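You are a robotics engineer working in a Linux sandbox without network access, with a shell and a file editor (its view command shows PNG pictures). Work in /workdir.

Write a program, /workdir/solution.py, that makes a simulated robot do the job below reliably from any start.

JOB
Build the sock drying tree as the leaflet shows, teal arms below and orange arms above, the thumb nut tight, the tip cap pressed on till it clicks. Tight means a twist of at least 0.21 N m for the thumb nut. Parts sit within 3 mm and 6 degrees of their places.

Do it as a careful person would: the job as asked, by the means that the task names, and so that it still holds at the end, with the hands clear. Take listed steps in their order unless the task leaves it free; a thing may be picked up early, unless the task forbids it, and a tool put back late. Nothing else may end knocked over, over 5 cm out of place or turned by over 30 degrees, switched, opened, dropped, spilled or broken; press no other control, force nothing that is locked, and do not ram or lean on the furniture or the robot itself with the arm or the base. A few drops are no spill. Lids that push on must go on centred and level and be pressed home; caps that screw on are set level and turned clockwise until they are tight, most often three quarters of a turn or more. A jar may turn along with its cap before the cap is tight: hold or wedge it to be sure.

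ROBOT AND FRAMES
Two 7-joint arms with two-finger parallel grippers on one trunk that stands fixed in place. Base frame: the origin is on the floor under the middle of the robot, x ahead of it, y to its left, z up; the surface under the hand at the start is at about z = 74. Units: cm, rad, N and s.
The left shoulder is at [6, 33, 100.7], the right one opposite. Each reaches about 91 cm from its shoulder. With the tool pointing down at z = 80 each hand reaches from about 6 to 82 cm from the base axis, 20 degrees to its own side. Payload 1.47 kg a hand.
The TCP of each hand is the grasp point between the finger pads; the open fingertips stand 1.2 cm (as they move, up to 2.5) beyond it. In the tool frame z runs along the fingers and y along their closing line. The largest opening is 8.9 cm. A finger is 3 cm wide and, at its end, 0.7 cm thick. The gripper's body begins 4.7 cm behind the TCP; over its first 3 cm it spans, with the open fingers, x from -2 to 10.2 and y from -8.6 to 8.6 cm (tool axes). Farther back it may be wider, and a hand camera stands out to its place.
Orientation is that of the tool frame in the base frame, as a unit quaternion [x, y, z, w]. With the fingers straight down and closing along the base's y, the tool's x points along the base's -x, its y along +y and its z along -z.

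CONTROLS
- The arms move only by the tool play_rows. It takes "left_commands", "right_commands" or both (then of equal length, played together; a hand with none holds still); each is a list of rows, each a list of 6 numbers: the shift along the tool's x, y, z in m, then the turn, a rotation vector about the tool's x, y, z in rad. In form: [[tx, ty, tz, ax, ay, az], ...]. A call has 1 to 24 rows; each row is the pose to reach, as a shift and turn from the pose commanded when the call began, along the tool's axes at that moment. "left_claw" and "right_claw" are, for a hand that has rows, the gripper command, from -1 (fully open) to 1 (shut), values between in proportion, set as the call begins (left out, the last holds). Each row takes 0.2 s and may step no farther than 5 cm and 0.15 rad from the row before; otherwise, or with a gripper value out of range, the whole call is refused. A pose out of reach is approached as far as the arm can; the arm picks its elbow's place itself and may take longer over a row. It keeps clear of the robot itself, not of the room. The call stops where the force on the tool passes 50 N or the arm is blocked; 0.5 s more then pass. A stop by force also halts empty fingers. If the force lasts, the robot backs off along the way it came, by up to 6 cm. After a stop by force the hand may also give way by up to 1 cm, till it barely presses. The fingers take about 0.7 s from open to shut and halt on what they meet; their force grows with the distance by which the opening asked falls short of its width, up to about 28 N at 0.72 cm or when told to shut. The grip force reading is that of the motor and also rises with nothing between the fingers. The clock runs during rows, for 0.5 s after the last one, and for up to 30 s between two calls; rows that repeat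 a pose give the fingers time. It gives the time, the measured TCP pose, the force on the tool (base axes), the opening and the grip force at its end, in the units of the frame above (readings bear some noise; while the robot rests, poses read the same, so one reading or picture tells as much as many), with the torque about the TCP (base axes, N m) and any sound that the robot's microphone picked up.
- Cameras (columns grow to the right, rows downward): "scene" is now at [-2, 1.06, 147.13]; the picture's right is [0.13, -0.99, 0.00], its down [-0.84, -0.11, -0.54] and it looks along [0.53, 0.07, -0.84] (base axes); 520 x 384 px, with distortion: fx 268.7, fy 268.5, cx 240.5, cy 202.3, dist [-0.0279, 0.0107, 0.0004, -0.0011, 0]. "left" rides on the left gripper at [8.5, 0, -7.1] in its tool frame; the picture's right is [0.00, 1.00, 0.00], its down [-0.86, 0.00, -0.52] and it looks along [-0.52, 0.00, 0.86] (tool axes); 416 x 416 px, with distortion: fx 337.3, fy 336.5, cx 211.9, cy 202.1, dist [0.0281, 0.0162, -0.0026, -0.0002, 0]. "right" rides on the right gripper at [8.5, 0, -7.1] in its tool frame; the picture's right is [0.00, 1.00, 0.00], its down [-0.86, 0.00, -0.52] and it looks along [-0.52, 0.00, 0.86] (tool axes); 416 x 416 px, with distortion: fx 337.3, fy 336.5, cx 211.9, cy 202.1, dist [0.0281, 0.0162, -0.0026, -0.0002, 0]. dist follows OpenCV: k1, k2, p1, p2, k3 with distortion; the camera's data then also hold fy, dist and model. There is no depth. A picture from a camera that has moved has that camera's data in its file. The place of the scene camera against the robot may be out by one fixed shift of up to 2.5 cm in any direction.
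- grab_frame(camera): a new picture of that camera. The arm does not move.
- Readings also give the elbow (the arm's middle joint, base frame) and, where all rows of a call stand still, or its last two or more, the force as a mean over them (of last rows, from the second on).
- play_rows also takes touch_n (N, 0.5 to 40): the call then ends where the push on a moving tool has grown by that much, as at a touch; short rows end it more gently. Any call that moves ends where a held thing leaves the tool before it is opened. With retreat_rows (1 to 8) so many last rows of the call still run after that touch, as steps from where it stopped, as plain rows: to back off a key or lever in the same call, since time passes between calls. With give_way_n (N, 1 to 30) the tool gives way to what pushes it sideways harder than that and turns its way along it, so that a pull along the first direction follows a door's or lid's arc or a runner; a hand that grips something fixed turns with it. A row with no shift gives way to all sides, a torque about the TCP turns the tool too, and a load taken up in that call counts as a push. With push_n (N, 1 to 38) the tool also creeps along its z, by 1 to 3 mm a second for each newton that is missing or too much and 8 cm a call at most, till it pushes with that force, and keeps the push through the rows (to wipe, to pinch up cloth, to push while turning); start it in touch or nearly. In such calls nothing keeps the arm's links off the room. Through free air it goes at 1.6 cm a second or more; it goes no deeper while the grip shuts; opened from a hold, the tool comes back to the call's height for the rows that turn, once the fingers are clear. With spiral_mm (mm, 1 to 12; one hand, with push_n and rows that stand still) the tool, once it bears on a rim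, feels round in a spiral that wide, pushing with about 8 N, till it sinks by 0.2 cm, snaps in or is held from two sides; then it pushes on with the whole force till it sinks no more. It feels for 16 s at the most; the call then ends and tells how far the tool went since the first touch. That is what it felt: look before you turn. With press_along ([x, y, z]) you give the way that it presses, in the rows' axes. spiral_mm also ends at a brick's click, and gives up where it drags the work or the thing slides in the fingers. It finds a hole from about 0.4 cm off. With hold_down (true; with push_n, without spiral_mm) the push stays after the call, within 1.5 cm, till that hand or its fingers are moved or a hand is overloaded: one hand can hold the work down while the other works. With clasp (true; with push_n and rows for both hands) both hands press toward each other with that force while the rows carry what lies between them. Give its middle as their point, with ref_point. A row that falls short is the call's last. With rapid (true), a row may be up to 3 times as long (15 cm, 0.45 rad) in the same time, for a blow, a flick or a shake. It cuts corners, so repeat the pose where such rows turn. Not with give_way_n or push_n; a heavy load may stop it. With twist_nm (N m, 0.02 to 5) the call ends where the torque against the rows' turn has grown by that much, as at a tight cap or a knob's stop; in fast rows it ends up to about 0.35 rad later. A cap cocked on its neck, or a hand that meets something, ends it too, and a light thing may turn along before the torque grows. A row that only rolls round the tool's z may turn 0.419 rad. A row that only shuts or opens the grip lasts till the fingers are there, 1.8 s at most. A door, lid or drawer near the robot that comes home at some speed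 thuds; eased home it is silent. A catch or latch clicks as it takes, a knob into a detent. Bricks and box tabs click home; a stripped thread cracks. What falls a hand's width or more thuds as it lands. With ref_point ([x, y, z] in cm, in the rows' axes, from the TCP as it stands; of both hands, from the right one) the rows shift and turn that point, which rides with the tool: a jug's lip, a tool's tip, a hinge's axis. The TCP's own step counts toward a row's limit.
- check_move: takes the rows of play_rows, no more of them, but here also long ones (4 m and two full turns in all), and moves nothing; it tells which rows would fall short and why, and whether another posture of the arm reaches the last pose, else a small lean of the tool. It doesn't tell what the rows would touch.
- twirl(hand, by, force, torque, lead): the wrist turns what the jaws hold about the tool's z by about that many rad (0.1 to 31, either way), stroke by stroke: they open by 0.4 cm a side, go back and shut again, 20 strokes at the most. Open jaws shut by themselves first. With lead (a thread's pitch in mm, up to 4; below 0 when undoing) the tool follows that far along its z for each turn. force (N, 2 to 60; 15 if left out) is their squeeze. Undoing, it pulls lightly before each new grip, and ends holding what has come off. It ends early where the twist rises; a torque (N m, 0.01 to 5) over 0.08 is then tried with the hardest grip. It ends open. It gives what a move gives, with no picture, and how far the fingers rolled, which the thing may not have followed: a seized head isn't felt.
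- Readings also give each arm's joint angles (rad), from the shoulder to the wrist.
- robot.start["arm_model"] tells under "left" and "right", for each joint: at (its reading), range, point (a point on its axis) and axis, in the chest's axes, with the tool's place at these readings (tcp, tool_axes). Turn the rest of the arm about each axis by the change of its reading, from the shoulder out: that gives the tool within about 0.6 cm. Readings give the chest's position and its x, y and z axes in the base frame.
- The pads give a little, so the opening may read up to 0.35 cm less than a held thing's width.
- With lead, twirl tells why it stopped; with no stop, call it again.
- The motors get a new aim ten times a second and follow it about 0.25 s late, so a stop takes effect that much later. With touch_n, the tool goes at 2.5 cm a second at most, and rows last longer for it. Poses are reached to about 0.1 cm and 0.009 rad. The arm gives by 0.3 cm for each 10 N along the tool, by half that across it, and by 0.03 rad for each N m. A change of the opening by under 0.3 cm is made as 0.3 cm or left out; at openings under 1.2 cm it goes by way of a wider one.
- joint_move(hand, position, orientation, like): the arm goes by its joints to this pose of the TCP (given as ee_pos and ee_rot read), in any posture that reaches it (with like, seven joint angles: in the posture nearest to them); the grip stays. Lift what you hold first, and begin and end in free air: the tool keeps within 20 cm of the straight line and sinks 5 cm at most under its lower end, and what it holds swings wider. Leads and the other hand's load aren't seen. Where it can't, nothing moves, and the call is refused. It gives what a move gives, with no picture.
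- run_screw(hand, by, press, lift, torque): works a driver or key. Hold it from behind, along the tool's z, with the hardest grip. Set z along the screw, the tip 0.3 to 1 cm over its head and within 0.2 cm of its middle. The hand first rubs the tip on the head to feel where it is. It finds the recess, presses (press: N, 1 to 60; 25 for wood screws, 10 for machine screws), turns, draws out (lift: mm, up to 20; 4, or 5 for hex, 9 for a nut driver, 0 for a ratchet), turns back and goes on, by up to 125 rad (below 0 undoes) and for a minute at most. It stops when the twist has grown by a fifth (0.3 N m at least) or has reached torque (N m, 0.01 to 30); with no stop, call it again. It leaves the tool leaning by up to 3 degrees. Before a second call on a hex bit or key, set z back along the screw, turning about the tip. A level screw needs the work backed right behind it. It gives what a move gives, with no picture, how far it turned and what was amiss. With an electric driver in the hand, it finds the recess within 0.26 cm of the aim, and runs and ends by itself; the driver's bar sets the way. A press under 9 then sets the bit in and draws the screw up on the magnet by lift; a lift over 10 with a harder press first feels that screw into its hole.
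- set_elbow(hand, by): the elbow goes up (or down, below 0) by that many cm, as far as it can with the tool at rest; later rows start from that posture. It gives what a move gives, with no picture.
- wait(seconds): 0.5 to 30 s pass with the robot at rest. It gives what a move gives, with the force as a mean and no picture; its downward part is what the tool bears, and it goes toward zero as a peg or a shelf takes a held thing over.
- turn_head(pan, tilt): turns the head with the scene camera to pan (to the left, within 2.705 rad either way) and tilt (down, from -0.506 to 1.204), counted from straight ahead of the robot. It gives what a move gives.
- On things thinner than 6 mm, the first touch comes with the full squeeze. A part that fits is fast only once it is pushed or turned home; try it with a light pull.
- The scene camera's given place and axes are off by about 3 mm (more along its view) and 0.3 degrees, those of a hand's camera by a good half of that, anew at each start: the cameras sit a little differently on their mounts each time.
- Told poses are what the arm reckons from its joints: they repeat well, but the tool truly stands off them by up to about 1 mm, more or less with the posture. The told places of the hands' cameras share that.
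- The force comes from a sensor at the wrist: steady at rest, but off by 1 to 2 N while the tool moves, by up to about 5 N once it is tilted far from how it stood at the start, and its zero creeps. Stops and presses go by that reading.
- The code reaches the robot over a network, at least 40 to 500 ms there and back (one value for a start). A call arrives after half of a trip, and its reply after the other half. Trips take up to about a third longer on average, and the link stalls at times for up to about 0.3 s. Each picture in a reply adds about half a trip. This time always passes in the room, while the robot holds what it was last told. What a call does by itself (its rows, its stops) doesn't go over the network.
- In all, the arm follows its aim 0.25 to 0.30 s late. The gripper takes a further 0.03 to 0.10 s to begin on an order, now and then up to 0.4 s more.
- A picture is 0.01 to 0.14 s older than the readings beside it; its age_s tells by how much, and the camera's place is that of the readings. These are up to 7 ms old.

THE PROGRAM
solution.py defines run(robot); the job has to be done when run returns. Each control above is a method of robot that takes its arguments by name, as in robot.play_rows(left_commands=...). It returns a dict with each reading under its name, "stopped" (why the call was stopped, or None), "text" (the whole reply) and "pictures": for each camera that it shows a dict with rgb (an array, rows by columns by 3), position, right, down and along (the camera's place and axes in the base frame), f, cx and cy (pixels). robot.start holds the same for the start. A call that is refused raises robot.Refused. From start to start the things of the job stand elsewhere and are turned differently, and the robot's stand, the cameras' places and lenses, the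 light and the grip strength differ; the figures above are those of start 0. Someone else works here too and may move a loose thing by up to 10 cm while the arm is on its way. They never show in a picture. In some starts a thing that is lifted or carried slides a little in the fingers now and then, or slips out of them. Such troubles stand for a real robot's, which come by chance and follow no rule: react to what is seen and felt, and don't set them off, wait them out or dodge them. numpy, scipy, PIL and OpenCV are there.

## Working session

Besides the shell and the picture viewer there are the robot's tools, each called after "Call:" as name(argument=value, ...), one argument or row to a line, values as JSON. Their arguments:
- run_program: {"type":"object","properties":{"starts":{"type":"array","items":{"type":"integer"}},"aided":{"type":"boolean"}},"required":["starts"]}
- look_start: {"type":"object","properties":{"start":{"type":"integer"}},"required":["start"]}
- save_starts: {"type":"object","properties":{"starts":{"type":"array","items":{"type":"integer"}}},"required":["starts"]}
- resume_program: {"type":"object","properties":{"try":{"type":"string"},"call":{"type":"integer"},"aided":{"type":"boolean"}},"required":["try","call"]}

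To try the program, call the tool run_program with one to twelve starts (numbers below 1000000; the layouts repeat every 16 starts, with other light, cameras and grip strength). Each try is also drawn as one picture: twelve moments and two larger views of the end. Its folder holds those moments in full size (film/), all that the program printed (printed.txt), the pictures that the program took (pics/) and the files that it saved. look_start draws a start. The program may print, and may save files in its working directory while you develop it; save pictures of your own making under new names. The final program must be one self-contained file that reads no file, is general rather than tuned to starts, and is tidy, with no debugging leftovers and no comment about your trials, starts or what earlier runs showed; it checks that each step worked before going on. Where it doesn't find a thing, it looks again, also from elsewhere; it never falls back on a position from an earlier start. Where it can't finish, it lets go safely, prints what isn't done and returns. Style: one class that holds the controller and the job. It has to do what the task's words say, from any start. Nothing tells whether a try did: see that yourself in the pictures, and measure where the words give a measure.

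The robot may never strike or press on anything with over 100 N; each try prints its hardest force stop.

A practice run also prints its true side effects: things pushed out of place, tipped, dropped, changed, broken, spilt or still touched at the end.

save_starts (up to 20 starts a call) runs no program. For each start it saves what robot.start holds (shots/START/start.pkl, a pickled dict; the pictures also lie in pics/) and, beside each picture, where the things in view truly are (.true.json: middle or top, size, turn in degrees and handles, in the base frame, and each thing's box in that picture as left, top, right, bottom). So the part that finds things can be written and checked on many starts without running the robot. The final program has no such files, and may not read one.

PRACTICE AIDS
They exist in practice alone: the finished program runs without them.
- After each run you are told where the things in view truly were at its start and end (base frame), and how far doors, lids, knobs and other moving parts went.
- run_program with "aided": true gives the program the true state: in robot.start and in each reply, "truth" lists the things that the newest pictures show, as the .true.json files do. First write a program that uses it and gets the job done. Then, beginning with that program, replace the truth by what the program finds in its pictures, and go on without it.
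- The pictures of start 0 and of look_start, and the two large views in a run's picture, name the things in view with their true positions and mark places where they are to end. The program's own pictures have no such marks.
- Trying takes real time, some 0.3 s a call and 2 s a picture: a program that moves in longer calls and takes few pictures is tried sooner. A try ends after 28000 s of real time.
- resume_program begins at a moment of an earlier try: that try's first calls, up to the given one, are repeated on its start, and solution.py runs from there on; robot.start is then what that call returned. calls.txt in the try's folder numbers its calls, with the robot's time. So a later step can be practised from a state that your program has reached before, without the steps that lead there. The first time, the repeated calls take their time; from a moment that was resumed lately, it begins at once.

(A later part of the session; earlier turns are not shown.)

```bash
cd /workdir && python3 mk.py && cat src/a_geom.py
```

```text
2085 lines, longest 163
"""Builds the sock drying tree with two arms.

Lengths are in cm and poses are 4 x 4 matrices in the base frame. The parts are
found by their colours, measured by fitting their edges in the hand cameras'
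pictures, and carried along paths that are checked against a model of the table.
"""
import functools
import itertools
import math
from types import SimpleNamespace as Record

import cv2
import numpy as np
from scipy.spatial.transform import Rotation

X, Y, Z = np.eye(3)
DOWN = np.diag([-1.0, 1.0, -1.0])
SIDE = {"left": 1, "right": -1}
OTHER = {"left": "right", "right": "left"}
TABLE_TOP, BOARD_TOP = 74.0, 75.2
WIDEST = 8.89


# ---------------------------------------------------------------- geometry

def unit(v):
    v = np.asarray(v, float)
    return v / (np.linalg.norm(v, axis=-1, keepdims=True) + 1e-12)


def turn(axis, degrees):
    return cv2.Rodrigues(np.asarray(axis, float) * math.radians(degrees))[0]


def pose(position=(0, 0, 0), rotation=None):
    t = np.eye(4)
    t[:3, 3] = position
    if rotation is not None:
        t[:3, :3] = rotation
    return t


def spin(axis, degrees):
    return pose(rotation=turn(axis, degrees))


def heading_of(t):
    return math.degrees(math.atan2(t[1, 0], t[0, 0]))


def inverse(t):
    return pose(-t[:3, :3].T @ t[:3, 3], t[:3, :3].T)


def apply(t, points):
    return np.asarray(points) @ t[:3, :3].T + t[:3, 3]


def step_pose(step):
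    """The pose that a shift and a rotation vector stand for."""
    return pose(step[:3], cv2.Rodrigues(np.asarray(step[3:], float))[0])


def step_between(a, b):
    """The shift and rotation vector that lead from pose a to pose b, in a's axes."""
    d = inverse(a) @ b
    return np.concatenate([d[:3, 3], Rotation.from_matrix(d[:3, :3]).as_rotvec()])


def as_rows(steps):
    """The steps in metres, with turns that go on smoothly past half a turn."""
    rows = np.array(steps, float) / [100, 100, 100, 1, 1, 1]
    for before, row in zip(rows[:, 3:], rows[1:, 3:]):
        if np.linalg.norm(row - before) > math.pi:
            row -= 2 * math.pi * unit(row)
    return rows.tolist()


def apart(a, b):
    """The distance and the angle in degrees between two poses."""
    step = step_between(a, b)
    return np.linalg.norm(step[:3]), math.degrees(np.linalg.norm(step[3:]))


def sits_at(t, seat):
    distance, angle = apart(seat, t)
    return distance < 0.45 and angle < 12


def straight(a, b, pace):
    """Poses on the straight way from a to b, at most pace apart."""
    step = step_between(a, b)
    count = max(1, math.ceil(max(np.linalg.norm(step[:3]) / pace, np.linalg.norm(step[3:]) / 0.13)))
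    return [a @ step_pose(step * k / count) for k in range(1, count + 1)]


def block(low, high):
    return Record(round=False, frame=pose(np.add(low, high) / 2), half=np.subtract(high, low) / 2)


def drum(radius, bottom, top):
    return Record(round=True, frame=pose(Z * (bottom + top) / 2), half=np.array([radius, radius, (top - bottom) / 2]))


def placed(solids, t):
    return [Record(round=s.round, frame=t @ s.frame, half=s.half) for s in solids]


def rod(a, b, radius):
    """A drum from point a to point b."""
    axis = unit(b - a)
    side = unit(np.cross(axis, X if abs(axis[0]) < 0.9 else Y))
    return placed([drum(radius, 0, np.linalg.norm(b - a))], pose(a, np.array([side, np.cross(axis, side), axis]).T))[0]


def balls_in(low, high, radius):
    """Balls (x, y, z, radius) that fill a box."""
    spans = [np.linspace(a + radius, b - radius, 1 + math.ceil(max(0, b - a - 2 * radius - 1e-6) / min(1.3 * radius, 2)))
             for a, b in zip(low, high)]
    return np.array([[*centre, radius] for centre in itertools.product(*spans)])


def moved(balls, t):
    return np.hstack([apply(t, balls[:, :3]), balls[:, 3:]])


def stack(solids):
    return Record(frames=np.array([s.frame for s in solids]), half=np.array([s.half for s in solids]),
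                  round=np.array([s.round for s in solids]))


def clearance(balls, world):
    """The least gap between the balls and a stack of solids, or 5 if it is more."""
    centres, reach = world.frames[:, :3, 3], np.einsum("mij,mj->mi", np.abs(world.frames[:, :3, :3]), world.half) + 5
    low, high = (balls[:, :3] - balls[:, 3:]).min(0), (balls[:, :3] + balls[:, 3:]).max(0)
    near = ((centres + reach > low) & (centres - reach < high)).all(1)
    q = np.abs((balls[:, :3] - centres[near, None]) @ world.frames[near, :3, :3])
    drums = world.round[near]
    q[drums, :, 0] = np.hypot(q[drums, :, 0], q[drums, :, 1])
    q[drums, :, 1] = 0
    q -= world.half[near, None]
    gaps = np.linalg.norm(np.maximum(q, 0), axis=2) + np.minimum(q.max(2), 0) - balls[:, 3]
    return gaps.min(initial=5.0)


def hidden(points, eye, solids):
    """Tells for each point whether a solid stands between it and the eye."""
    out = np.zeros(len(points), bool)
    for s in solids:
        back = inverse(s.frame)
        p = apply(back, points)
        d = apply(back, eye) - p + 1e-9
        first, second = (-s.half - p) / d, (s.half - p) / d
        near, far = np.minimum(first, second), np.maximum(first, second)
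        if s.round:
            a, b = (d[:, :2] ** 2).sum(1), (p[:, :2] * d[:, :2]).sum(1)
            root = np.sqrt(np.maximum(b * b - a * ((p[:, :2] ** 2).sum(1) - s.half[0] ** 2), 0))
            near[:, :2], far[:, :2] = ((-b - root) / a)[:, None], ((-b + root) / a)[:, None]
        out |= np.maximum(near.max(1), 0) < np.minimum(far.min(1), 1) - 1e-4
    return out


# ------------------------------------------------------------------ shapes
# An edge is a row of: point, tangent, the normals of its two faces, bevel.
# A profile is a row of: radius, height and the normal's two parts, on a turned surface.

def segment(p, q, a, b, bevel=0.0):
    p, q = np.asarray(p, float), np.asarray(q, float)
    count = max(8 if bevel else 4, round(np.linalg.norm(q - p) / 0.3))
    s = (np.arange(count)[:, None] + 0.9) / (count + 0.8)
    return np.hstack([p + s * (q - p), np.tile([*unit(q - p), *a, *b, bevel], (count, 1))])


def ring(radius, z, up, side=1):
    count = max(24, round(radius * 18))
    out = np.array([[math.cos(a), math.sin(a), 0] for a in np.arange(count) * 2 * math.pi / count])
    return np.hstack([out * radius + Z * z, np.cross(Z, out), np.tile(Z * up, (count, 1)), out * side, np.zeros((count, 1))])


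def box_edges(low, high, bevel=0.0, skip=None):
    """The edges of a box, without those of the face skip = (axis, sign)."""
    ends = {-1: np.add(low, bevel), 1: np.subtract(high, bevel)}
    rows = []
    for (i, j, k), sj, sk in itertools.product(((0, 1, 2), (1, 0, 2), (2, 0, 1)), (-1, 1), (-1, 1)):
        if skip not in ((j, sj), (k, sk)):
            p = ends[-1].copy()
            p[j], p[k] = ends[sj][j], ends[sk][k]
            q = p.copy()
            q[i] = ends[1][i]
            rows.append(segment(p, q, np.eye(3)[k] * sk, np.eye(3)[j] * sj, bevel))
    return np.vstack(rows)


def square_rim(centre, width, degrees, up):
    rows = []
    for k in range(4):
        out, along = turn(Z, degrees + 90 * k)[:, :2].T * width / 2
        rows.append(segment(centre + out - along, centre + out + along, Z * up, -unit(out)))
    return np.vstack(rows)


def wall(radius, bottom, top):
    return np.array([[radius, z, 1, 0] for z in np.linspace(bottom, top, 4 + round((top - bottom) * 3))[1:-1]])


def turned_shape(kind, colour, radius, height, edges, profile=None):
    h = height / 2
    r = min(radius, h, 0.7)
    balls = balls_in([-radius, -radius, -h], [radius, radius, h], r)
    balls[:, :2] *= np.minimum(1, (radius - r) / (np.hypot(balls[:, 0], balls[:, 1]) + 1e-9))[:, None]
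    return Record(kind=kind, colour=colour, width=2 * radius, height=height, edges=np.vstack(edges), balls=balls,
                  profile=wall(radius, -h, h) if profile is None else profile, solids=[drum(radius, -h, h)])


def tube_shape(kind, colour, radius, bore, height):
    edges = [ring(r, up * height / 2, up, side) for r, side in ((radius, 1), (bore, -1)) for up in (1, -1)]
    return turned_shape(kind, colour, radius, height, edges)


def hub_shape(colour, socket_turn):
    edges = []
    for up in (1, -1):
        edges += [ring(2.9, up * 0.8, up), square_rim(Z * up * 0.8, 1.27, 0, up)]
        edges += [square_rim(turn(Z, socket_turn + 90 * k) @ [2.0, 0, up * 0.8], 0.85, socket_turn, up) for k in range(4)]
    shape = turned_shape("hub", colour, 2.9, 1.6, edges)
    shape.sockets = [spin(Z, socket_turn + 90 * k) @ pose([2.0, 0, 0.8]) for k in range(4)]
    return shape


def cap_shape():
    dome = [[math.cos(a), 0.4 + 0.65 * math.sin(a), 0.65 * math.cos(a), math.sin(a)] for a in np.radians(np.arange(4, 90, 6))]
    edges = [ring(1.0, -1.05, -1), ring(0.42, -1.05, -1, -1)]
    return turned_shape("cap", "yellow", 1.0, 2.1, edges, np.vstack([wall(1.0, -1.05, 0.4), dome]))


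def arm_shape(colour, length, clips):
    """An arm: the origin is where the peg meets the bar, x runs along the bar and z is up."""
    bar, peg = ([-0.38, -0.5, 0], [length - 0.38, 0.5, 0.81]), ([-0.38, -0.38, -1.4], [0.38, 0.38, 0])
    prongs = [([x - 0.55, -0.3, -2.7], [x + 0.55, 0.3, 0]) for x in clips]
    return Record(kind="arm", colour=colour, width=1.0, length=length, clips=clips, profile=np.zeros((0, 4)),
                  edges=np.vstack([box_edges(*bar, 0.1), box_edges(*peg, skip=(2, 1))]),
                  solids=[block(np.add(bar[0], 0.04), np.subtract(bar[1], 0.04))] + [block(*b) for b in [peg] + prongs],
                  balls=np.vstack([balls_in(*bar, 0.4), balls_in(*peg, 0.38)] + [balls_in(*b, 0.3) for b in prongs]))


def stand_shape():
    """The foot with its pole: the origin is on the board, under the pole."""
    pole = [-0.59, -0.59, 2.95], [0.59, 0.59, SHOULDER]
    rim = [s for a in range(0, 360, 18) for s in placed([block([8.0, -1.33, 0], [8.4, 1.33, 2.2])], spin(Z, a))]
    return Record(kind="stand", profile=wall(0.38, SHOULDER, POLE_TOP - 0.3),
                  edges=np.vstack([ring(8.42, 2.25, 1), ring(8.03, 2.25, 1, -1), box_edges(*pole, skip=(2, -1)), ring(0.29, POLE_TOP, 1)]),
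                  solids=[drum(8.4, 0, TRAY_FLOOR), *rim, drum(1.77, 0, 2.95), block(*pole), drum(0.3, SHOULDER, POLE_TOP - 0.05)])


def leaflet_shape():
    """The leaflet on its easel: the origin is the middle of its lower edge."""
    lean = spin(Y, 30)
    corners, front = apply(lean, [[0, -21, 0], [0, 21, 0], [0, 21, 30], [0, -21, 30]]), -lean[:3, 0]
    sides = [segment(p, q, front, unit(0.05 * unit((p + q) / 2 - corners.mean(0)) - front)) for p, q in zip(corners, np.roll(corners, 1, 0))]
    return Record(edges=np.vstack(sides)[::3], profile=np.zeros((0, 4)), lean=lean,
                  solids=placed([block([0.1, -20.9, 0.1], [0.6, 20.9, 29.9])], lean) + [block([0.2, -21.5, -0.5], [14, 21.5, -0.1])])


def board_solids():
    """The table and the work board with its racks, from the middle of the foot."""
    solids = [block([-80, -120, -10], [80, 120, TABLE_TOP - BOARD_TOP]), block([-16, -39, -5], [14, 39, 0])]
    solids += [block([-14.5, y - 0.3, 0], [3, y + 0.3, 3.25]) for y in (30.85, 20.6, -20.6, -27.85)]
    for side in (1, -1):
        solids += placed([drum(0.7, 0, 1.5)], pose([9.5, side * 17, 0])) + placed([drum(1.9, 0, 0.8)], pose([9.45, side * 24.5, 0]))
    return solids


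TRAY_FLOOR, SHOULDER, POLE_TOP = 1.0, 21.5, 24.35
# How far the hand has to lead a part down before the pole's square shaft guides it.
LEAD_IN = POLE_TOP - SHOULDER + 1.8
# The walls to the right of the table and behind it, from the middle of the foot, with room to spare.
WALLS = [block([-120, -100, -75], [90, -64, 120]), block([54, -100, -75], [90, 120, 120])]
STAND, LEAFLET = stand_shape(), leaflet_shape()
SHAPES = {
    "long spacer": tube_shape("spacer", "white", 1.4, 0.9, 7.5),
    "short spacer": tube_shape("spacer", "white", 1.4, 0.9, 5.0),
    "teal hub": hub_shape("teal", 0),
    "orange hub": hub_shape("orange", 45),
    "teal arm": arm_shape("teal", 12.75, (4.0, 7.3, 10.6)),
    "orange arm": arm_shape("orange", 9.75, (4.0, 7.6)),
    "lock disc": tube_shape("disc", "grey", 2.8, 0.9, 0.6),
    "thumb nut": tube_shape("nut", "black", 1.5, 0.425, 1.4),
    "tip cap": cap_shape(),
}
STEPS = ["long spacer", "teal hub", *["teal arm"] * 4, "lock disc", "short spacer",
         "orange hub", *["orange arm"] * 4, "lock disc", "thumb nut", "tip cap"]
LEVELS = [2.95, 10.45, *[12.1] * 4, 13.0, 13.6, 18.6, *[20.2] * 4, 21.15, 21.7, 23.45]
THREAD_LENGTH, THREAD_PITCH = 0.7, 0.125
TIGHT = 0.21
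NUT_GAP = 4.2
# Degrees by which the nut takes the upper arms along: till it is snug, and from there till it is tight.
EARLY_DRAG, LATE_DRAG = 1.2, 0.5
# Degrees by which a hub can turn on the pole.
HUB_PLAY = 3.2

# Spots to look at, from the middle of the foot: x, y, and the heading and slant of the view.
INNER_SPOTS = [(4, 3, 130, 35), (-8, 5, 40, 30)]
OUTER_SPOTS = [(9, 14, 180, 14), (7, 35, 180, 14), (-3, 33, 135, 14), (-7, 27, 60, 14)]


# ----------------------------------------------------------------- gripper

def fingertip(gap):
    """How far the fingertips stand beyond the TCP at this opening."""
    return math.sqrt(5.5 ** 2 - (gap / 2 - 0.9) ** 2) - 3.0


def knuckle(gap):
    """The bend in the outer link of a finger at this opening, in the tool frame."""
    return [0, 3.5, -9.1] + 0.9 * turn(X, -23) @ [0, gap / 2 - 0.9, fingertip(gap) + 3.0]


def finger_boxes(gap):
    """The lower and upper corners of the boxes that the fingers fill, in the tool frame."""
    tip, pad, (_, y, z) = fingertip(gap), gap / 2, knuckle(gap)
    steps = (1.5, pad + 0.7, tip - 1.2, tip), (1.5, pad + 1.5, tip - 4.5, tip - 1), (1.4, pad + 2.8, tip - 6.5, tip - 4), (0.9, y + 0.7, -9, z + 0.7)
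    return [([-half, a, start], [half, b, end]) for half, out, start, end in steps for a, b in ((pad, out), (-out, -pad))]


# The gripper's body and camera: boxes in the tool frame, each with the radius of its corners.
BODY = [([-2.1, -5, -6.65], [3.1, 5, -4.65], 1.0), ([-2.8, -5.1, -10.6], [3.5, 5.1, -5.7], 1.5), ([-3.9, -5.1, -17], [4.0, 5.1, -9], 2.5),
        ([-5.7, -2, -12.2], [-2, 2, -7.8], 1.0), ([6.9, -1.6, -10.1], [11, 1.6, -6.2], 1.0), ([3, -1.5, -13], [9.5, 1.5, -8.5], 1.5)]
BODY_BALLS = np.vstack([balls_in(*box) for box in BODY])


def hand_solids(gap):
    """The gripper with its camera and the wrist as solids in the tool frame."""
    return [block(*box[:2]) for box in finger_boxes(gap) + BODY] + [drum(6, -33, -17)]


@functools.lru_cache(maxsize=64)
def hand_balls(gap):
    """The gripper with its camera as balls in the tool frame."""
    corners = [[x, y * side, fingertip(gap), 0] for x in (-1.5, 1.5) for y in (gap / 2, gap / 2 + 0.6) for side in (1, -1)]
    fingers = [balls_in(low, high, np.subtract(high, low).min() / 2) for low, high in finger_boxes(gap)]
    link = np.linspace([*knuckle(gap), 0.8], [0, gap / 2 + 1.5, fingertip(gap) - 5, 0.9], 5)
    return np.vstack([corners, *fingers, link, link * [1, -1, 1, 1], BODY_BALLS])


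def strain(posture):
    """A cost that grows as the wrist nears the end of its roll and as the arm stretches."""
    return 0.1 * abs(posture[6]) + 3 * max(0, abs(posture[6]) - 2.4) + 0.5 * max(0, 1.2 - posture[3])


def handy(hand, heading):
    """The heading or its opposite, whichever the hand looks from more easily."""
    return heading if math.cos(math.radians(heading - SIDE[hand] * 60)) > 0 else heading + 180


def staleness(part, hand, tool):
    """A cost that grows with each earlier try at the part by this hand, the more so the more alike it was."""
    differences = [apart(tool, tried) for used, tried in part.misses if used == hand]
    return sum(0.3 + 0.5 * (distance < 0.6) + 0.6 * (angle < 25) for distance, angle in differences)


def grasps(shape):
    """Ways to hold the shape: the tool's pose in the shape's frame, the width and a cost.

    A rough grasp is good enough to move the thing, but not to fit it.
    """
    ways = []

    def add(spot, rotation, width, aside, depth, cost, rough=False):
        tool = pose(spot, rotation) @ pose([-aside, 0, depth - fingertip(width)])
        ways.append(Record(tool=tool, pinch=pose(spot, rotation), width=width, cost=cost, rough=rough))

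    def add_rough(spot, rotation, lean, width, cost):
        """For things that lie flat: the fingers' lowest corners reach just below the spot."""
        sine, cosine = math.sin(math.radians(lean)), math.cos(math.radians(lean))
        for drop in (0.7, 0.38, 0.18):
            for aside in [drop * sine - 1.5 * np.sign(lean)] if lean else [0, 1, -1]:
                add(spot, rotation, width, aside, drop * cosine, cost + abs(lean) / 60 + 0.3 * abs(aside) + 0.3 / drop, rough=True)

    if shape.kind == "arm":
        end = shape.length - 0.38
        for heading, lean in itertools.product((0, 180), range(-75, 76, 15)):
            rotation = turn(Z, heading) @ turn(Y, lean) @ DOWN
            for x, depth in itertools.product(np.arange(-1, end + 1, 0.5), (1.6, 1.0, 0.6)):
                cost = 0.25 * max(x, 6 - x) + abs(lean) / 60 + 0.8 / depth
                add([x, 0, 0.4], rotation, 1.0, 0, depth, cost, rough=not 3 <= x < end - 1 or abs(lean) > 45)
            for x in np.arange(end - 1, 0, -1.5):
                add_rough([x, 0, 0.3], turn(X, 180) @ rotation, lean, 1.0, 0.25 * (end - x))
            for side in (turn(X, 90), turn(X, -90)):
                add_rough([0, 0, -0.3], side @ rotation, lean, 2.2, 2.5)
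                add_rough([end - 0.5, 0, 0.4], side @ rotation, lean, 0.8, 3.0)
                for x in shape.clips:
                    add_rough([x, 0, -0.95], side @ rotation, lean, 3.5, 0.25 * (end - x))
                    add_rough([x, 0, -1.6], side @ turn(Z, 90) @ rotation, lean, 1.1, 4 + 0.25 * (end - x))
        return ways
    if shape.kind == "cap":
        for heading, lean, side in itertools.product(range(0, 360, 15), range(90, 181, 15), (1, -1)):
            add(-Z * (0.5 if lean > 90 else 1.0), turn(Z, heading) @ turn(Y, side * lean) @ DOWN, shape.width, 0, 0.3, 6 + 4 * (lean > 150), rough=True)
    for heading, lean in itertools.product(range(0, 360, 15), range(-75, 76, 15)):
        lying = turn(X, -90) @ turn(Z, heading) @ turn(Y, lean) @ DOWN
        across, _, along = np.abs(lying[:, 1]).round(3)
        if shape.kind == "cap":
            add_rough(-Z * 0.25 * across, lying, lean, across + 1.45 * along + math.hypot(across, 0.65 * along), 4 + 2 * along)
        elif shape.kind == "spacer" and heading % 90 == 0:
            for z in [0] if along > 0.5 else [0, shape.height / 2 - 1, 1 - shape.height / 2]:
                add_rough(Z * z, lying, lean, across * shape.width + along * shape.height, 4 + 2 * along)
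    spots = {"spacer": (shape.height / 2 - 1.0, 0), "cap": (-0.2,)}.get(shape.kind, (0,))
    for (k, z), heading, lean in itertools.product(enumerate(spots), range(0, 360, 15), range(-90, 91, 15)):
        rotation = turn(Z, heading) @ turn(Y, lean) @ DOWN
        for depth, aside in itertools.product((1.2, 0.9, 0.6, 0.4, 0.18), {0, -0.8 * np.sign(lean)}):
            add(Z * z, rotation, shape.width, aside, depth, abs(lean) / 30 + 0.6 / depth + 0.3 * k + 0.3 * abs(aside))
        if 0 < abs(lean) < 90:
            add_rough(Z * z, rotation, lean, shape.width, 3)
    return ways


def holds_on(part):
    """Pairs of a turn under which the part looks the same and a grasp on the part so turned."""
    ways = grasps(part.shape)
    if part.shape.kind == "cap" and part.pose[2, 2] < -0.9:
        return itertools.product([spin(Z, a) for a in range(0, 360, 15)], [grasp for grasp in ways if abs(grasp.tool[0, 1]) > 0.99])
    return itertools.product([spin(X, a) for a in ([0] if part.shape.kind in ("arm", "cap") else [0, 180])], ways)
```

```bash
cd /workdir && cat src/c_motion.py
```

```text
class SockTree:
    """The controller of both arms and the job that they do."""

    def __init__(self, robot):
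        self.robot = robot
        self.reply = robot.start
        self.model = robot.start["arm_model"]
        self.chest = pose(robot.start["chest position"], np.array(robot.start["chest axes"]).T)
        self.aim = {hand: self.tool(hand) for hand in SIDE}
        self.mount = {hand: inverse(self.tool(hand)) @ make_view(robot.start["pictures"][hand]).told for hand in SIDE}
        self.mount_error = {hand: np.eye(4) for hand in SIDE}
        self.held = {hand: None for hand in SIDE}
        self.white = {}
        self.ground = [block([-80, -120, 60], [150, 120, BOARD_TOP + POLE_TOP + 0.5])]
        self.room = [s for hand in SIDE for s in placed([drum(9, -40, 11)], self.chest @ pose(self.model[hand]["point"][0]))]
        self.room += placed([drum(8, -40, 55)], self.chest @ pose(-X * 5))
        self.leaflet = []
        self.board = self.stand = None
        self.parts = [Record(name=name, shape=SHAPES[name], pose=None, seat=None, seen=False, fitted=False, misses=[]) for name in STEPS]
        self.clicks, self.twist_borne = 0, 0.0
        self.random = np.random.default_rng(0)

    # ---------------------------------------------------------------- readings

    def tool(self, hand):
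        return pose(self.reply[hand + "_ee_pos"], Rotation.from_quat(self.reply[hand + "_ee_rot"]).as_matrix())

    def joints(self, hand):
        return np.array(self.reply[hand + "_joint angles"])

    def gap(self, hand):
        return self.reply[hand + "_finger_gap"]

    def force(self, hand):
        return np.array(self.reply[hand + "_contact_force"])

    # -------------------------------------------------------------- kinematics

    def forward(self, hand, joints):
        """The tool's pose at these joint angles, and a point and the axis of each joint."""
        model, t, points, axes = self.model[hand], self.chest, [], []
        for point, axis, change in zip(np.array(model["point"]), np.array(model["axis"]), joints - model["at"]):
            points.append(apply(t, point))
            axes.append(t[:3, :3] @ axis)
            rotation = cv2.Rodrigues(axis * change)[0]
            t = t @ pose(point - rotation @ point, rotation)
        return t @ pose(model["tcp"], np.array(model["tool_axes"]).T), np.array(points), np.array(axes)

    def solve(self, hand, goal, joints):
        """The joint angles for the goal that are come to from these, or None if it is out of reach."""
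        ends = np.array(self.model[hand]["range"]).T
        low, high = ends + [[0.12], [-0.12]]
        low[3], high[3] = 0.55, 2.7
        low, high, joints = np.where(joints < low, ends[0] - 0.02, low), np.where(joints > high, ends[1] + 0.02, high), joints.copy()
        for _ in range(40):
            t, points, axes = self.forward(hand, joints)
            error = (step_between(t, goal).reshape(2, 3) @ t[:3, :3].T).ravel() / [30, 30, 30, 1, 1, 1]
            if np.linalg.norm(error) < 0.003:
                joints[6] = (joints[6] + math.pi) % (2 * math.pi) - math.pi
                return joints if low[6] < joints[6] < high[6] else None
            jacobian = np.vstack([np.cross(axes, t[:3, 3] - points).T / 30, axes.T])
            roll = error[3:] @ axes[6]
            if abs(roll) > 0.5:
                joints[6] += roll
                continue
            change = jacobian.T @ np.linalg.solve(jacobian @ jacobian.T + 0.002 * np.eye(6), error)
            joints += change / max(1, np.abs(change).max() / 0.25)
            joints[:6] = joints[:6].clip(low[:6], high[:6])
        return None

    def easy_posture(self, hand, goal):
        """The joint angles for the goal with the elbow up."""
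        model = self.model[hand]
        x, y, _ = apply(inverse(self.chest) @ goal, [0, 0, -24.7]) - model["point"][0]
        return self.solve(hand, goal, np.array([math.atan2(y, max(x, 10)) * model["axis"][0][2], -0.2, 0, 2.0, 0, 1.35, -2.5]))

    def arm_balls(self, hand, joints):
        """The elbow, the forearm, which bulges to one side at both its ends, and the wrist."""
        tool, points, axes = self.forward(hand, joints)
        axes = axes * SIDE[hand]
        forearm = points[5] + np.array([[25, 0], [21, 0], [17, 0], [13, 0], [9, 4], [5, 5], [0, 4.5], [0, -1]]) @ axes[4:6]
        wrist = [*np.linspace(points[5], apply(tool, -Z * 24.7), 4), *apply(tool, np.linspace(-Z * 26.5, -Z * 17, 5))]
        return np.array([[*points[3], 11], [*(forearm[0] + 6 * axes[3]), 6], *([*centre, 5] for centre in [*forearm, *wrist])])

    # ---------------------------------------------------------------- planning

    def things(self, *without):
        """The solids of the stand, the leaflet and the parts, wherever they are."""
        solids = ([] if self.stand is None else placed(STAND.solids, self.stand)) + self.leaflet
        for part in self.parts:
            if part.pose is not None and not any(part is other for other in without):
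                solids += placed(part.shape.solids, part.pose)
        return solids

    def screens(self, part):
        """All that may hide the part in a picture or be taken for it. The tray's floor is taken only for grey and white."""
        return self.things(part)[0 if part.shape.colour in ("grey", "white") else 1:]

    def world(self, hand, *without):
        """All that this hand must keep clear of."""
        other, part = OTHER[hand], self.held[OTHER[hand]]
        load = [] if part is None or part.pose is not None else placed(part.shape.solids, part.grip)
        points = self.forward(other, self.joints(other))[1]
        links = [rod(points[1] - Z * 27, points[1], 10), rod(points[1], points[3], 10), rod(points[3], points[5], 8)]
        return stack(self.ground + self.room + self.things(*without) + links + placed(hand_solids(self.gap(other)) + load, self.aim[other]))

    def load_balls(self, hand):
        """The hand and what it holds, in the tool frame."""
        balls, part = hand_balls(self.gap(hand)), self.held[hand]
        return balls if part is None else np.vstack([balls, moved(part.shape.balls, part.grip)])

    def sweep(self, hand, start, end):
        """The tool's poses on the way between two postures, close enough for one row each."""
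        count = 1
        while True:
            poses = [self.forward(hand, q)[0] for q in np.linspace(start, end, count + 1)]
            worst = max(max(distance / 3.5, angle / 7.2) for distance, angle in map(apart, poses, poses[1:]))
            if worst <= 1:
                return poses[1:]
            count = math.ceil(count * worst)

    def detours(self, hand, start, goal):
        """Lists of poses to go by, the simplest first."""
        shoulder = self.forward(hand, self.joints(hand))[1][0]

        def over(t, z, inward):
            position = t[:3, 3] + unit((shoulder - t[:3, 3]) * [1, 1, 0]) * inward
            return pose([*position[:2], max(z, position[2])], t[:3, :3])

        yield []
        for z, inward in itertools.product((92, 100, 106, 112), (0, 8)):
            yield from ([over(start, z, inward)], [over(goal, z, inward)], [over(start, z, inward), over(goal, z, inward)])
        for back in (6, 12):
            near = [t @ pose(-Z * back) for t in (start, goal)]
            yield [near[0], *(over(t, 108, 0) for t in near), near[1]]
        for distance, heading in itertools.product((4, 9, 14), range(0, 360, 30)):
            near = pose(turn(Z, heading) @ X * distance) @ start
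            yield [near, over(near, 108, 0), over(goal, 108, 0)]
        for _ in range(60):
            near = [pose(self.random.uniform([-8, -8, 0], [8, 8, 8])) @ t @ pose(-Z * self.random.uniform(0, 8)) for t in (start, goal)]
            high = [over(t, self.random.uniform(100, 116), self.random.uniform(0, 15)) for t in near]
            yield [near[0], *high, near[1]]

    def routes(self, hand, start, posture, goal):
        """Lists of poses that lead the hand and its load through free air from the start, with the arm in this posture, to the goal."""
        world, load = self.world(hand), self.load_balls(hand)
        ends = [(t[:3, 3], clearance(moved(load, t), world)) for t in (start, goal)]
        if ends[1][1] < 0.2 or self.solve(hand, goal, posture) is None and self.easy_posture(hand, goal) is None:
            return

        def free(t, spare):
            margin = min(spare, *(gap - 0.3 + 0.15 * np.linalg.norm(t[:3, 3] - end) for end, gap in ends))
            return clearance(moved(load, t), world) > margin

        for spare, stops in itertools.product((1.5, 0.6), self.detours(hand, start, goal)):
            joints, path = posture, []
            for stop in [*stops, goal]:
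                target = self.solve(hand, stop, joints)
                if target is None:
                    break
                poses = self.sweep(hand, joints, target)
                if not all(free(t, spare) for t in poses):
                    break
                joints, path = target, path + poses + [stop]
            else:
                postures = self.drift(hand, path, posture)
                if len(postures) > len(path) and self.arm_clear(hand, postures, world):
                    yield path

    def route(self, hand, goal):
        """The simplest route on which the robot itself finds that the arm gets through, or None."""
        for path in itertools.islice(self.routes(hand, self.aim[hand], self.joints(hand), goal), 6):
            steps = [step_between(self.aim[hand], t) for t in path[::-math.ceil(len(path) / 24)][::-1]]
            try:
                verdict = self.robot.check_move(**{hand + "_commands": as_rows(steps)})["text"]
            except self.robot.Refused:
                self.note("check refused", at=goal[:3, 3])
                continue
            if "short" not in verdict:
                return path
            self.note("out of reach", at=goal[:3, 3], rows=len(steps), text=verdict)
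        return None

    def drift(self, hand, path, joints=None):
        """The arm's posture now, or the one given, and those that it drifts to as it follows the path, as far as it reaches."""
        postures = [self.joints(hand) if joints is None else joints]
        for t in path:
            joints = self.solve(hand, t, postures[-1])
            if joints is None:
                break
            postures.append(joints)
        return postures

    def arm_clear(self, hand, postures, world):
        """Tells whether the arm stays clear, or comes clear, as it goes through these postures."""
        least = clearance(self.arm_balls(hand, postures[0]), world) - 0.3
        return all(clearance(self.arm_balls(hand, q), world) > min(0, least + 0.25 * k) for k, q in enumerate(postures))

    # ------------------------------------------------------------------ motion

    def send(self, hand, steps, gap=None, **options):
        """Plays steps from the hand's aim as one call; tells whether the tool got to the last one."""
        call = {hand + "_commands": as_rows(steps), **options}
        if gap is not None:
            call[hand + "_claw"] = float(np.clip(1 - 2 * gap / WIDEST, -1, 1))
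        self.reply = self.robot.play_rows(**call)
        self.clicks += sum(line.startswith("heard") and ("snap" in line or "click" in line) for line in self.reply["text"].splitlines())
        goal = self.aim[hand] @ step_pose(steps[-1])
        distance, angle = apart(self.tool(hand), goal)
        in_step = not self.reply["stopped"] and "push_n" not in options and distance < 0.17 and angle < 1
        self.aim[hand] = goal if in_step else self.tool(hand)
        return not self.reply["stopped"] and distance < 0.4 and angle < 2

    def play(self, hand, poses, gap=None, **options):
        """Moves the tool through the poses; tells whether it got to the last one."""
        return all(self.send(hand, [step_between(self.aim[hand], t) for t in poses[first:first + 22]], gap, **options)
                   for first in range(0, len(poses), 22))

    def roll(self, hand, angle, pitch=0.0, **options):
        """Turns the tool about its own axis, along a thread of this pitch."""
        count = max(1, math.ceil(abs(angle) / 0.4))
        return self.send(hand, [[0, 0, pitch * a / (2 * math.pi), 0, 0, a] for a in np.linspace(0, angle, count + 1)[1:]], **options)

    def trim(self, hand, goal):
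        """Goes to the goal, and makes up for what the readings say is missing."""
        if not self.line(hand, goal):
            return False
        error = goal[:3, 3] - self.tool(hand)[:3, 3]
        return np.abs(error[:2]).max() < 0.055 or self.shift(hand, error)

    def line(self, hand, goal, pace=3.0, **options):
        return self.play(hand, straight(self.aim[hand], goal, pace), **options)

    def shift(self, hand, offset, pace=3.0, **options):
        return self.line(hand, pose(offset) @ self.aim[hand], pace, **options)

    def set_gap(self, hand, gap):
        if abs(self.gap(hand) - gap) > 0.3 or gap == 0:
            self.play(hand, [self.aim[hand]] * 3, gap)

    def follow(self, hand, path, may_relax=False):
        """Plays the path, feeling its way where there is little room, for as long as the arm's true posture allows; tells whether it got to the end.

        A twisted upper arm may swing the elbow either way. So it goes toward such a posture by short pieces, and breaks off to untwist if it may.
        """
        world, load, path = self.world(hand), self.load_balls(hand), [self.aim[hand], *path]

        def room(t):
            return clearance(moved(load, t), world)

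        path = [t for a, b in zip(path, path[1:]) for t in straight(a, b, max(1, 2.4 * min(room(a), room(b))))]
        while path:
            twisted = any(abs(posture[2]) > 1 for posture in self.drift(hand, path))
            if twisted and may_relax and abs(self.joints(hand)[2]) > 0.5 and self.relax(hand):
                return False
            tight, poses = next(itertools.groupby(path[:5 if twisted else 22], lambda t: room(t) < 1))
            piece = list(poses)
            path = path[len(piece):]
            if not self.play(hand, piece, **({"touch_n": 7} if tight else {})) or not self.arm_clear(hand, self.drift(hand, path), world):
                self.note("follow ended", left=len(path), joints=self.joints(hand), tight=tight, why=self.reply["stopped"], at=self.tool(hand)[:3, 3])
                return False
        return True

    def travel(self, hand, goal):
        """Takes the hand to the goal on a checked path; tells whether it got there. Where it meets something, it goes a step back."""
        for attempt in range(5):
            path = self.route(hand, goal)
            if path is None and self.relax(hand):
                path = self.route(hand, goal)
            if path is None and self.come_near(hand, goal):
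                path = self.route(hand, goal)
            if path is None:
                return False
            trail = [self.aim[hand], *path]
            if self.follow(hand, path, may_relax=attempt < 2):
                return True
            if self.reply["stopped"] or np.linalg.norm(self.force(hand)) > 12:
                self.line(hand, trail[np.argmin([sum(apart(self.aim[hand], t)) for t in path])], 1.0)
                return False
        return False

    def come_near(self, hand, goal):
        """Goes to a place high over the goal from which the arm in its easy posture gets there; tells whether it did."""
        for roll in (50, -50):
            stage = pose(Z * max(0, 112 - goal[2, 3])) @ goal @ spin(Z, roll)
            posture = self.easy_posture(hand, stage)
            if posture is not None and any(self.routes(hand, stage, posture, goal)) and (path := self.route(hand, stage)):
                self.note("come near", at=goal[:3, 3])
                if not self.follow(hand, path):
                    return False
                self.relax(hand)
                return True
        return False

    def relax(self, hand):
        """Brings the elbow back to its easy place if there is room for it; tells whether it did."""
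        t = self.aim[hand]
        posture = self.easy_posture(hand, t)
        if posture is None or not 0.2 < np.abs(posture - self.joints(hand)).max() < 3:
            return False
        world, load = self.world(hand), self.load_balls(hand)
        least = min(2, clearance(self.arm_balls(hand, self.joints(hand)), world) - 0.3)
        for q in np.linspace(self.joints(hand), posture, 12):
            if clearance(moved(load, self.forward(hand, q)[0]), world) < 2 or clearance(self.arm_balls(hand, q), world) < least:
                return False
        try:
            self.reply = self.robot.joint_move(hand=hand, position=t[:3, 3].tolist(), like=posture.tolist(),
                                               orientation=Rotation.from_matrix(t[:3, :3]).as_quat().tolist())
        except self.robot.Refused:
            return False
        return True

    def park(self, hand):
        """Takes the hand out of the way, farther out if the other arm is near, and if need be by way of a high place where its elbow has room to swing."""
        world, load = self.world(hand), self.load_balls(hand)
        homes = [pose([x, SIDE[hand] * y, 112], turn(Z, SIDE[hand] * 60) @ DOWN) for x, y in ((40, 42), (37, 49), (36, 55))]
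        homes.sort(key=lambda home: -min(3, clearance(moved(load, home), world)))
        for _ in range(4):
            if any(apart(self.aim[hand], home)[0] < 1 or self.travel(hand, home) for home in homes):
                break
            x, y, z, heading = self.random.uniform([32, 0, 114, 10], [44, 30, 122, 110])
            self.travel(hand, pose([x, SIDE[hand] * y, z], turn(Z, SIDE[hand] * heading) @ DOWN))
            self.note("unstick", hand=hand, joints=self.joints(hand), at=self.tool(hand)[:3, 3])
        self.relax(hand)

    # ----------------------------------------------------------------- looking

    def look(self, camera):
        """A picture, which knows where the fingers and what they hold are in the way."""
        view = make_view(self.robot.grab_frame(camera=camera)["pictures"][camera])
        if camera in SIDE:
            view.hand, view.tool = camera, view.told @ inverse(self.mount[camera])
            view.frame = view.told @ self.mount_error[camera]
            view.fingers = placed([block(np.subtract(low, 0.08), np.add(high, 0.08)) for low, high in finger_boxes(self.gap(camera))], view.tool)
            if self.held[camera] is not None:
                view.load = placed(self.held[camera].shape.solids, view.tool @ self.held[camera].grip)
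            if camera in self.white:
                sort_colours(view, self.white[camera])
        return view

    def viewpoint(self, hand, target, distance, heading, slant, aside=8.0):
        """The tool pose at which the camera sees the target from this heading, slanting from straight down."""
        sight = turn(Z, heading) @ turn(Y, -slant)
        camera = pose(target + sight @ Z * distance, sight @ turn(Y, -aside) @ np.array([Y, X, -Z]).T)
        return camera @ inverse(self.mount[hand])
```

```bash
cd /workdir && cat src/d_setup.py
```

```text
    def viewpoints(self, hand, target, distance, heading, slant, strict):
        """Tool poses for seeing the target from about this heading or its opposite or, unless strict, from any other."""
        swings = [0, 25, -25, 180, 155, -155, 50, -50, 130, -130] + ([] if strict else [90, -90])
        return [self.viewpoint(hand, target, distance * nearer, heading + swing, slant) for swing in swings for nearer in (1, 0.85, 1.25)]

    def view_of(self, hand, target, distance, heading, slant, strict=False, flaw=lambda eye: 0):
        """A picture of the target, or None. The camera's places with the least flaw are tried first."""
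        tools = self.viewpoints(hand, target, distance, heading, slant, strict)
        for tool in sorted(tools, key=lambda tool: flaw((tool @ self.mount[hand])[:3, 3])):
            if self.travel(hand, tool):
                return self.look(hand)
        return None

    def find_stand(self):
        """Clears the view and finds the foot with the scene camera."""
        for hand in SIDE:
            self.shift(hand, Z * max(1, 110 - self.aim[hand][2, 3]))
        for hand in SIDE:
            self.park(hand)
        for pan, tilt in ((0, 1.0), (0.3, 0.9), (-0.3, 0.9)):
            self.reply = self.robot.turn_head(pan=pan, tilt=tilt)
            foot = find_foot(self.look("scene"))
            if foot is not None:
                return pose(foot)
        raise RuntimeError("the foot of the tree was not found")

    def calibrate(self, hand):
        """Looks at the stand from all round, and so measures both it and the camera's place on the hand."""
        views, top = [], self.stand[:3, 3] + Z * (POLE_TOP - 1.5)
        for heading, slant, distance in ((0, 20, 24), (40, 45, 22), (90, 20, 17), (130, 5, 20), (180, 12, 17), (270, 20, 17)):
            if self.travel(hand, self.viewpoint(hand, top, distance, SIDE[hand] * heading, slant, 0)):
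                views.append(self.look(hand))
        if len(views) < 3:
            raise RuntimeError(f"the {hand} hand could not look at the stand")
        foot = find_foot(views[0])
        guess = fit(views, STAND, self.stand if foot is None else pose(foot), [1, 1, 0.005, 0.1, 0.1, 0.1], (24, 16, 10, 6)).pose
        result = fit(views, STAND, guess, [0.3, 0.3, 0.07, 0.1, 0.1, 0.1], (8, 6, 4, 3, 2, 1.5, 1.5), mount_spread=(0.2, 0.23))
        if result.match < 0.6:
            raise RuntimeError("the stand does not look as it should")
        self.mount_error[hand], self.stand = result.mount, pose(result.pose[:3, 3])
        for view in views:
            view.frame = view.told @ result.mount
        self.white[hand] = tray_white(views, self.stand)
        for view in views:
            sort_colours(view, self.white[hand])
        return views

    def scan(self, hand, spots):
        """Pictures from well above of these spots on the hand's side of the board."""
        self.park(OTHER[hand])
        self.set_gap(hand, WIDEST)
        views = [self.view_of(hand, apply(self.board, [x, y * SIDE[hand], 0]), 37, heading * SIDE[hand], slant)
                 for x, y, heading, slant in spots]
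        return [view for view in views if view is not None]

    def survey(self):
        """Finds the stand, the leaflet and all parts."""
        self.stand = self.find_stand()
        self.ground = placed(board_solids(), self.stand)
        self.room += placed(WALLS, self.stand)
        self.leaflet = placed([block([0, -40, 0], [10, 40, 32])], self.stand @ pose([17, 0, -1.2], turn(Y, 30)))
        views = []
        for hand in SIDE:
            self.park(OTHER[hand])
            views += self.calibrate(hand)
            self.board = self.stand
            self.ground = placed(board_solids(), self.board)
            views += self.scan(hand, OUTER_SPOTS)
        self.leaflet = placed(LEAFLET.solids, find_leaflet(views, self.board[:3, 3], placed(STAND.solids, self.stand)))
        self.locate_lost(views)

    def look_again(self):
        """Looks over the whole table, each time from other places, for the parts that are lost."""
        views = []
        for hand in SIDE:
            views += self.scan(hand, np.array(INNER_SPOTS + OUTER_SPOTS) + self.random.uniform(-1, 1, 4) * [2, 2, 20, 6])
        if not self.track_stand(views):
            self.follow_stand("right")
        self.review(views)
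        self.locate_lost(views)

    def loose(self):
        return [part for part in self.parts if not part.fitted and not any(part is other for other in self.held.values())]

    def missing(self):
        """Tells whether a part has gone from its place since the table was last looked over."""
        return any(part.pose is None and part.seen for part in self.loose())

    def review(self, views):
        """Gives up the place of each loose part that the views should show there but don't."""
        for part in self.loose():
            if part.pose is not None:
                images = [evidence(view, part.shape.colour, self.screens(part) + self.ground[2:]) for view in views]
                filled, seen, _ = coverage(views, images, part.shape, part.pose)
                if seen > 2 and filled < 0.4:
                    self.note("review", name=part.name, filled=filled, seen=seen)
                    part.pose = None

    def locate_lost(self, views):
        """Searches for each part that has no place: on the table, then up in the tree."""
        order = ["hub", "arm", "disc", "cap", "nut", "spacer"]
        levels = [part.pose[2, 3] + 0.8 for part in self.fitted() if part.shape.kind == "hub"]
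        for part in sorted(self.loose(), key=lambda part: order.index(part.shape.kind)):
            if part.pose is None:
                self.locate(part, views, self.board[:2, 3], (26, 55))
            for level in levels + [self.stand[2, 3] + LEVELS[len(self.fitted())]] * (part.seat is not None):
                if part.pose is None:
                    self.locate(part, views, self.stand[:2, 3], 16, level)
            part.seen = part.pose is not None

    def locate(self, part, views, middle, reach, floor=TABLE_TOP):
        """Searches the views for the part, around a place on the table; gives the fit, or None."""
        low, high = np.subtract(middle, reach), np.add(middle, reach)
        found = search(views, part.shape, low, high, floor, self.screens(part), stack(self.ground + self.things(part)))
        part.pose = None if found is None else settled(part.shape, found.pose)
        return found

    def fit_stand(self, views, guess, spread, reaches=(6, 4, 3, 2, 1.5)):
        screens = [solid for part in self.fitted() for solid in placed(part.shape.solids, guess @ inverse(self.stand) @ part.pose)]
        return fit(views, STAND, guess, spread, reaches, screens)

    def move_stand(self, t):
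        """Takes the stand, with all that is on it, to be at this place and heading on the board."""
        t = pose([*t[:2, 3], self.stand[2, 3]], turn(Z, heading_of(t)))
        for part in self.fitted():
            part.pose = t @ inverse(self.stand) @ part.pose
        self.stand = t

    def track_stand(self, views):
        """Follows a slight shift of the foot; tells whether the views agree with its place."""
        result = self.fit_stand(views, self.stand, [0.15, 0.15, 0.03, 0.01, 0.01, 0.01], (9, 6, 4, 3, 2, 1.5))
        self.note("stand", match=result.match, count=result.count, shift=result.pose[:3, 3] - self.stand[:3, 3])
        if result.count > 40 and result.match > 0.6:
            self.move_stand(result.pose)
        return result.count <= 40 or result.match > 0.6

    def follow_stand(self, hand):
        """Measures the stand anew after it has been moved. The views are aimed beside it, past what the hand may hold."""
        headings = SIDE[hand] * np.array([20, 120])
        views = [self.view_of(hand, self.stand[:3, 3] + turn(Z, a) @ [0, 6, 14], 34, a, 30) for a in headings]
        views = [view for view in views if view is not None]
        places = [self.stand[:3, 3], *(foot for foot in map(find_foot, views) if foot is not None)]
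        rough = [self.fit_stand(views, pose(place, self.stand[:3, :3]), [1, 1, 0.05, 0.05, 0.05, 0.1], (24, 16, 10, 6, 3)) for place in places if views]
        results = [self.fit_stand(views, start.pose @ spin(Z, a), [0.2, 0.2, 0.03, 0.02, 0.02, 3]) for start in rough for a in range(-36, 37, 12)]
        best = max(results, key=lambda result: result.match - 0.003 * apart(result.pose, self.stand)[1], default=None)
        self.note("follow", match=best and best.match, step=step_between(self.stand, best.pose if best else self.stand))
        if best is not None and best.match > 0.55:
            turned = apart(best.pose, self.stand)[1] > 6
            self.move_stand(best.pose if turned else pose(best.pose[:3, 3], self.stand[:3, :3]))
```

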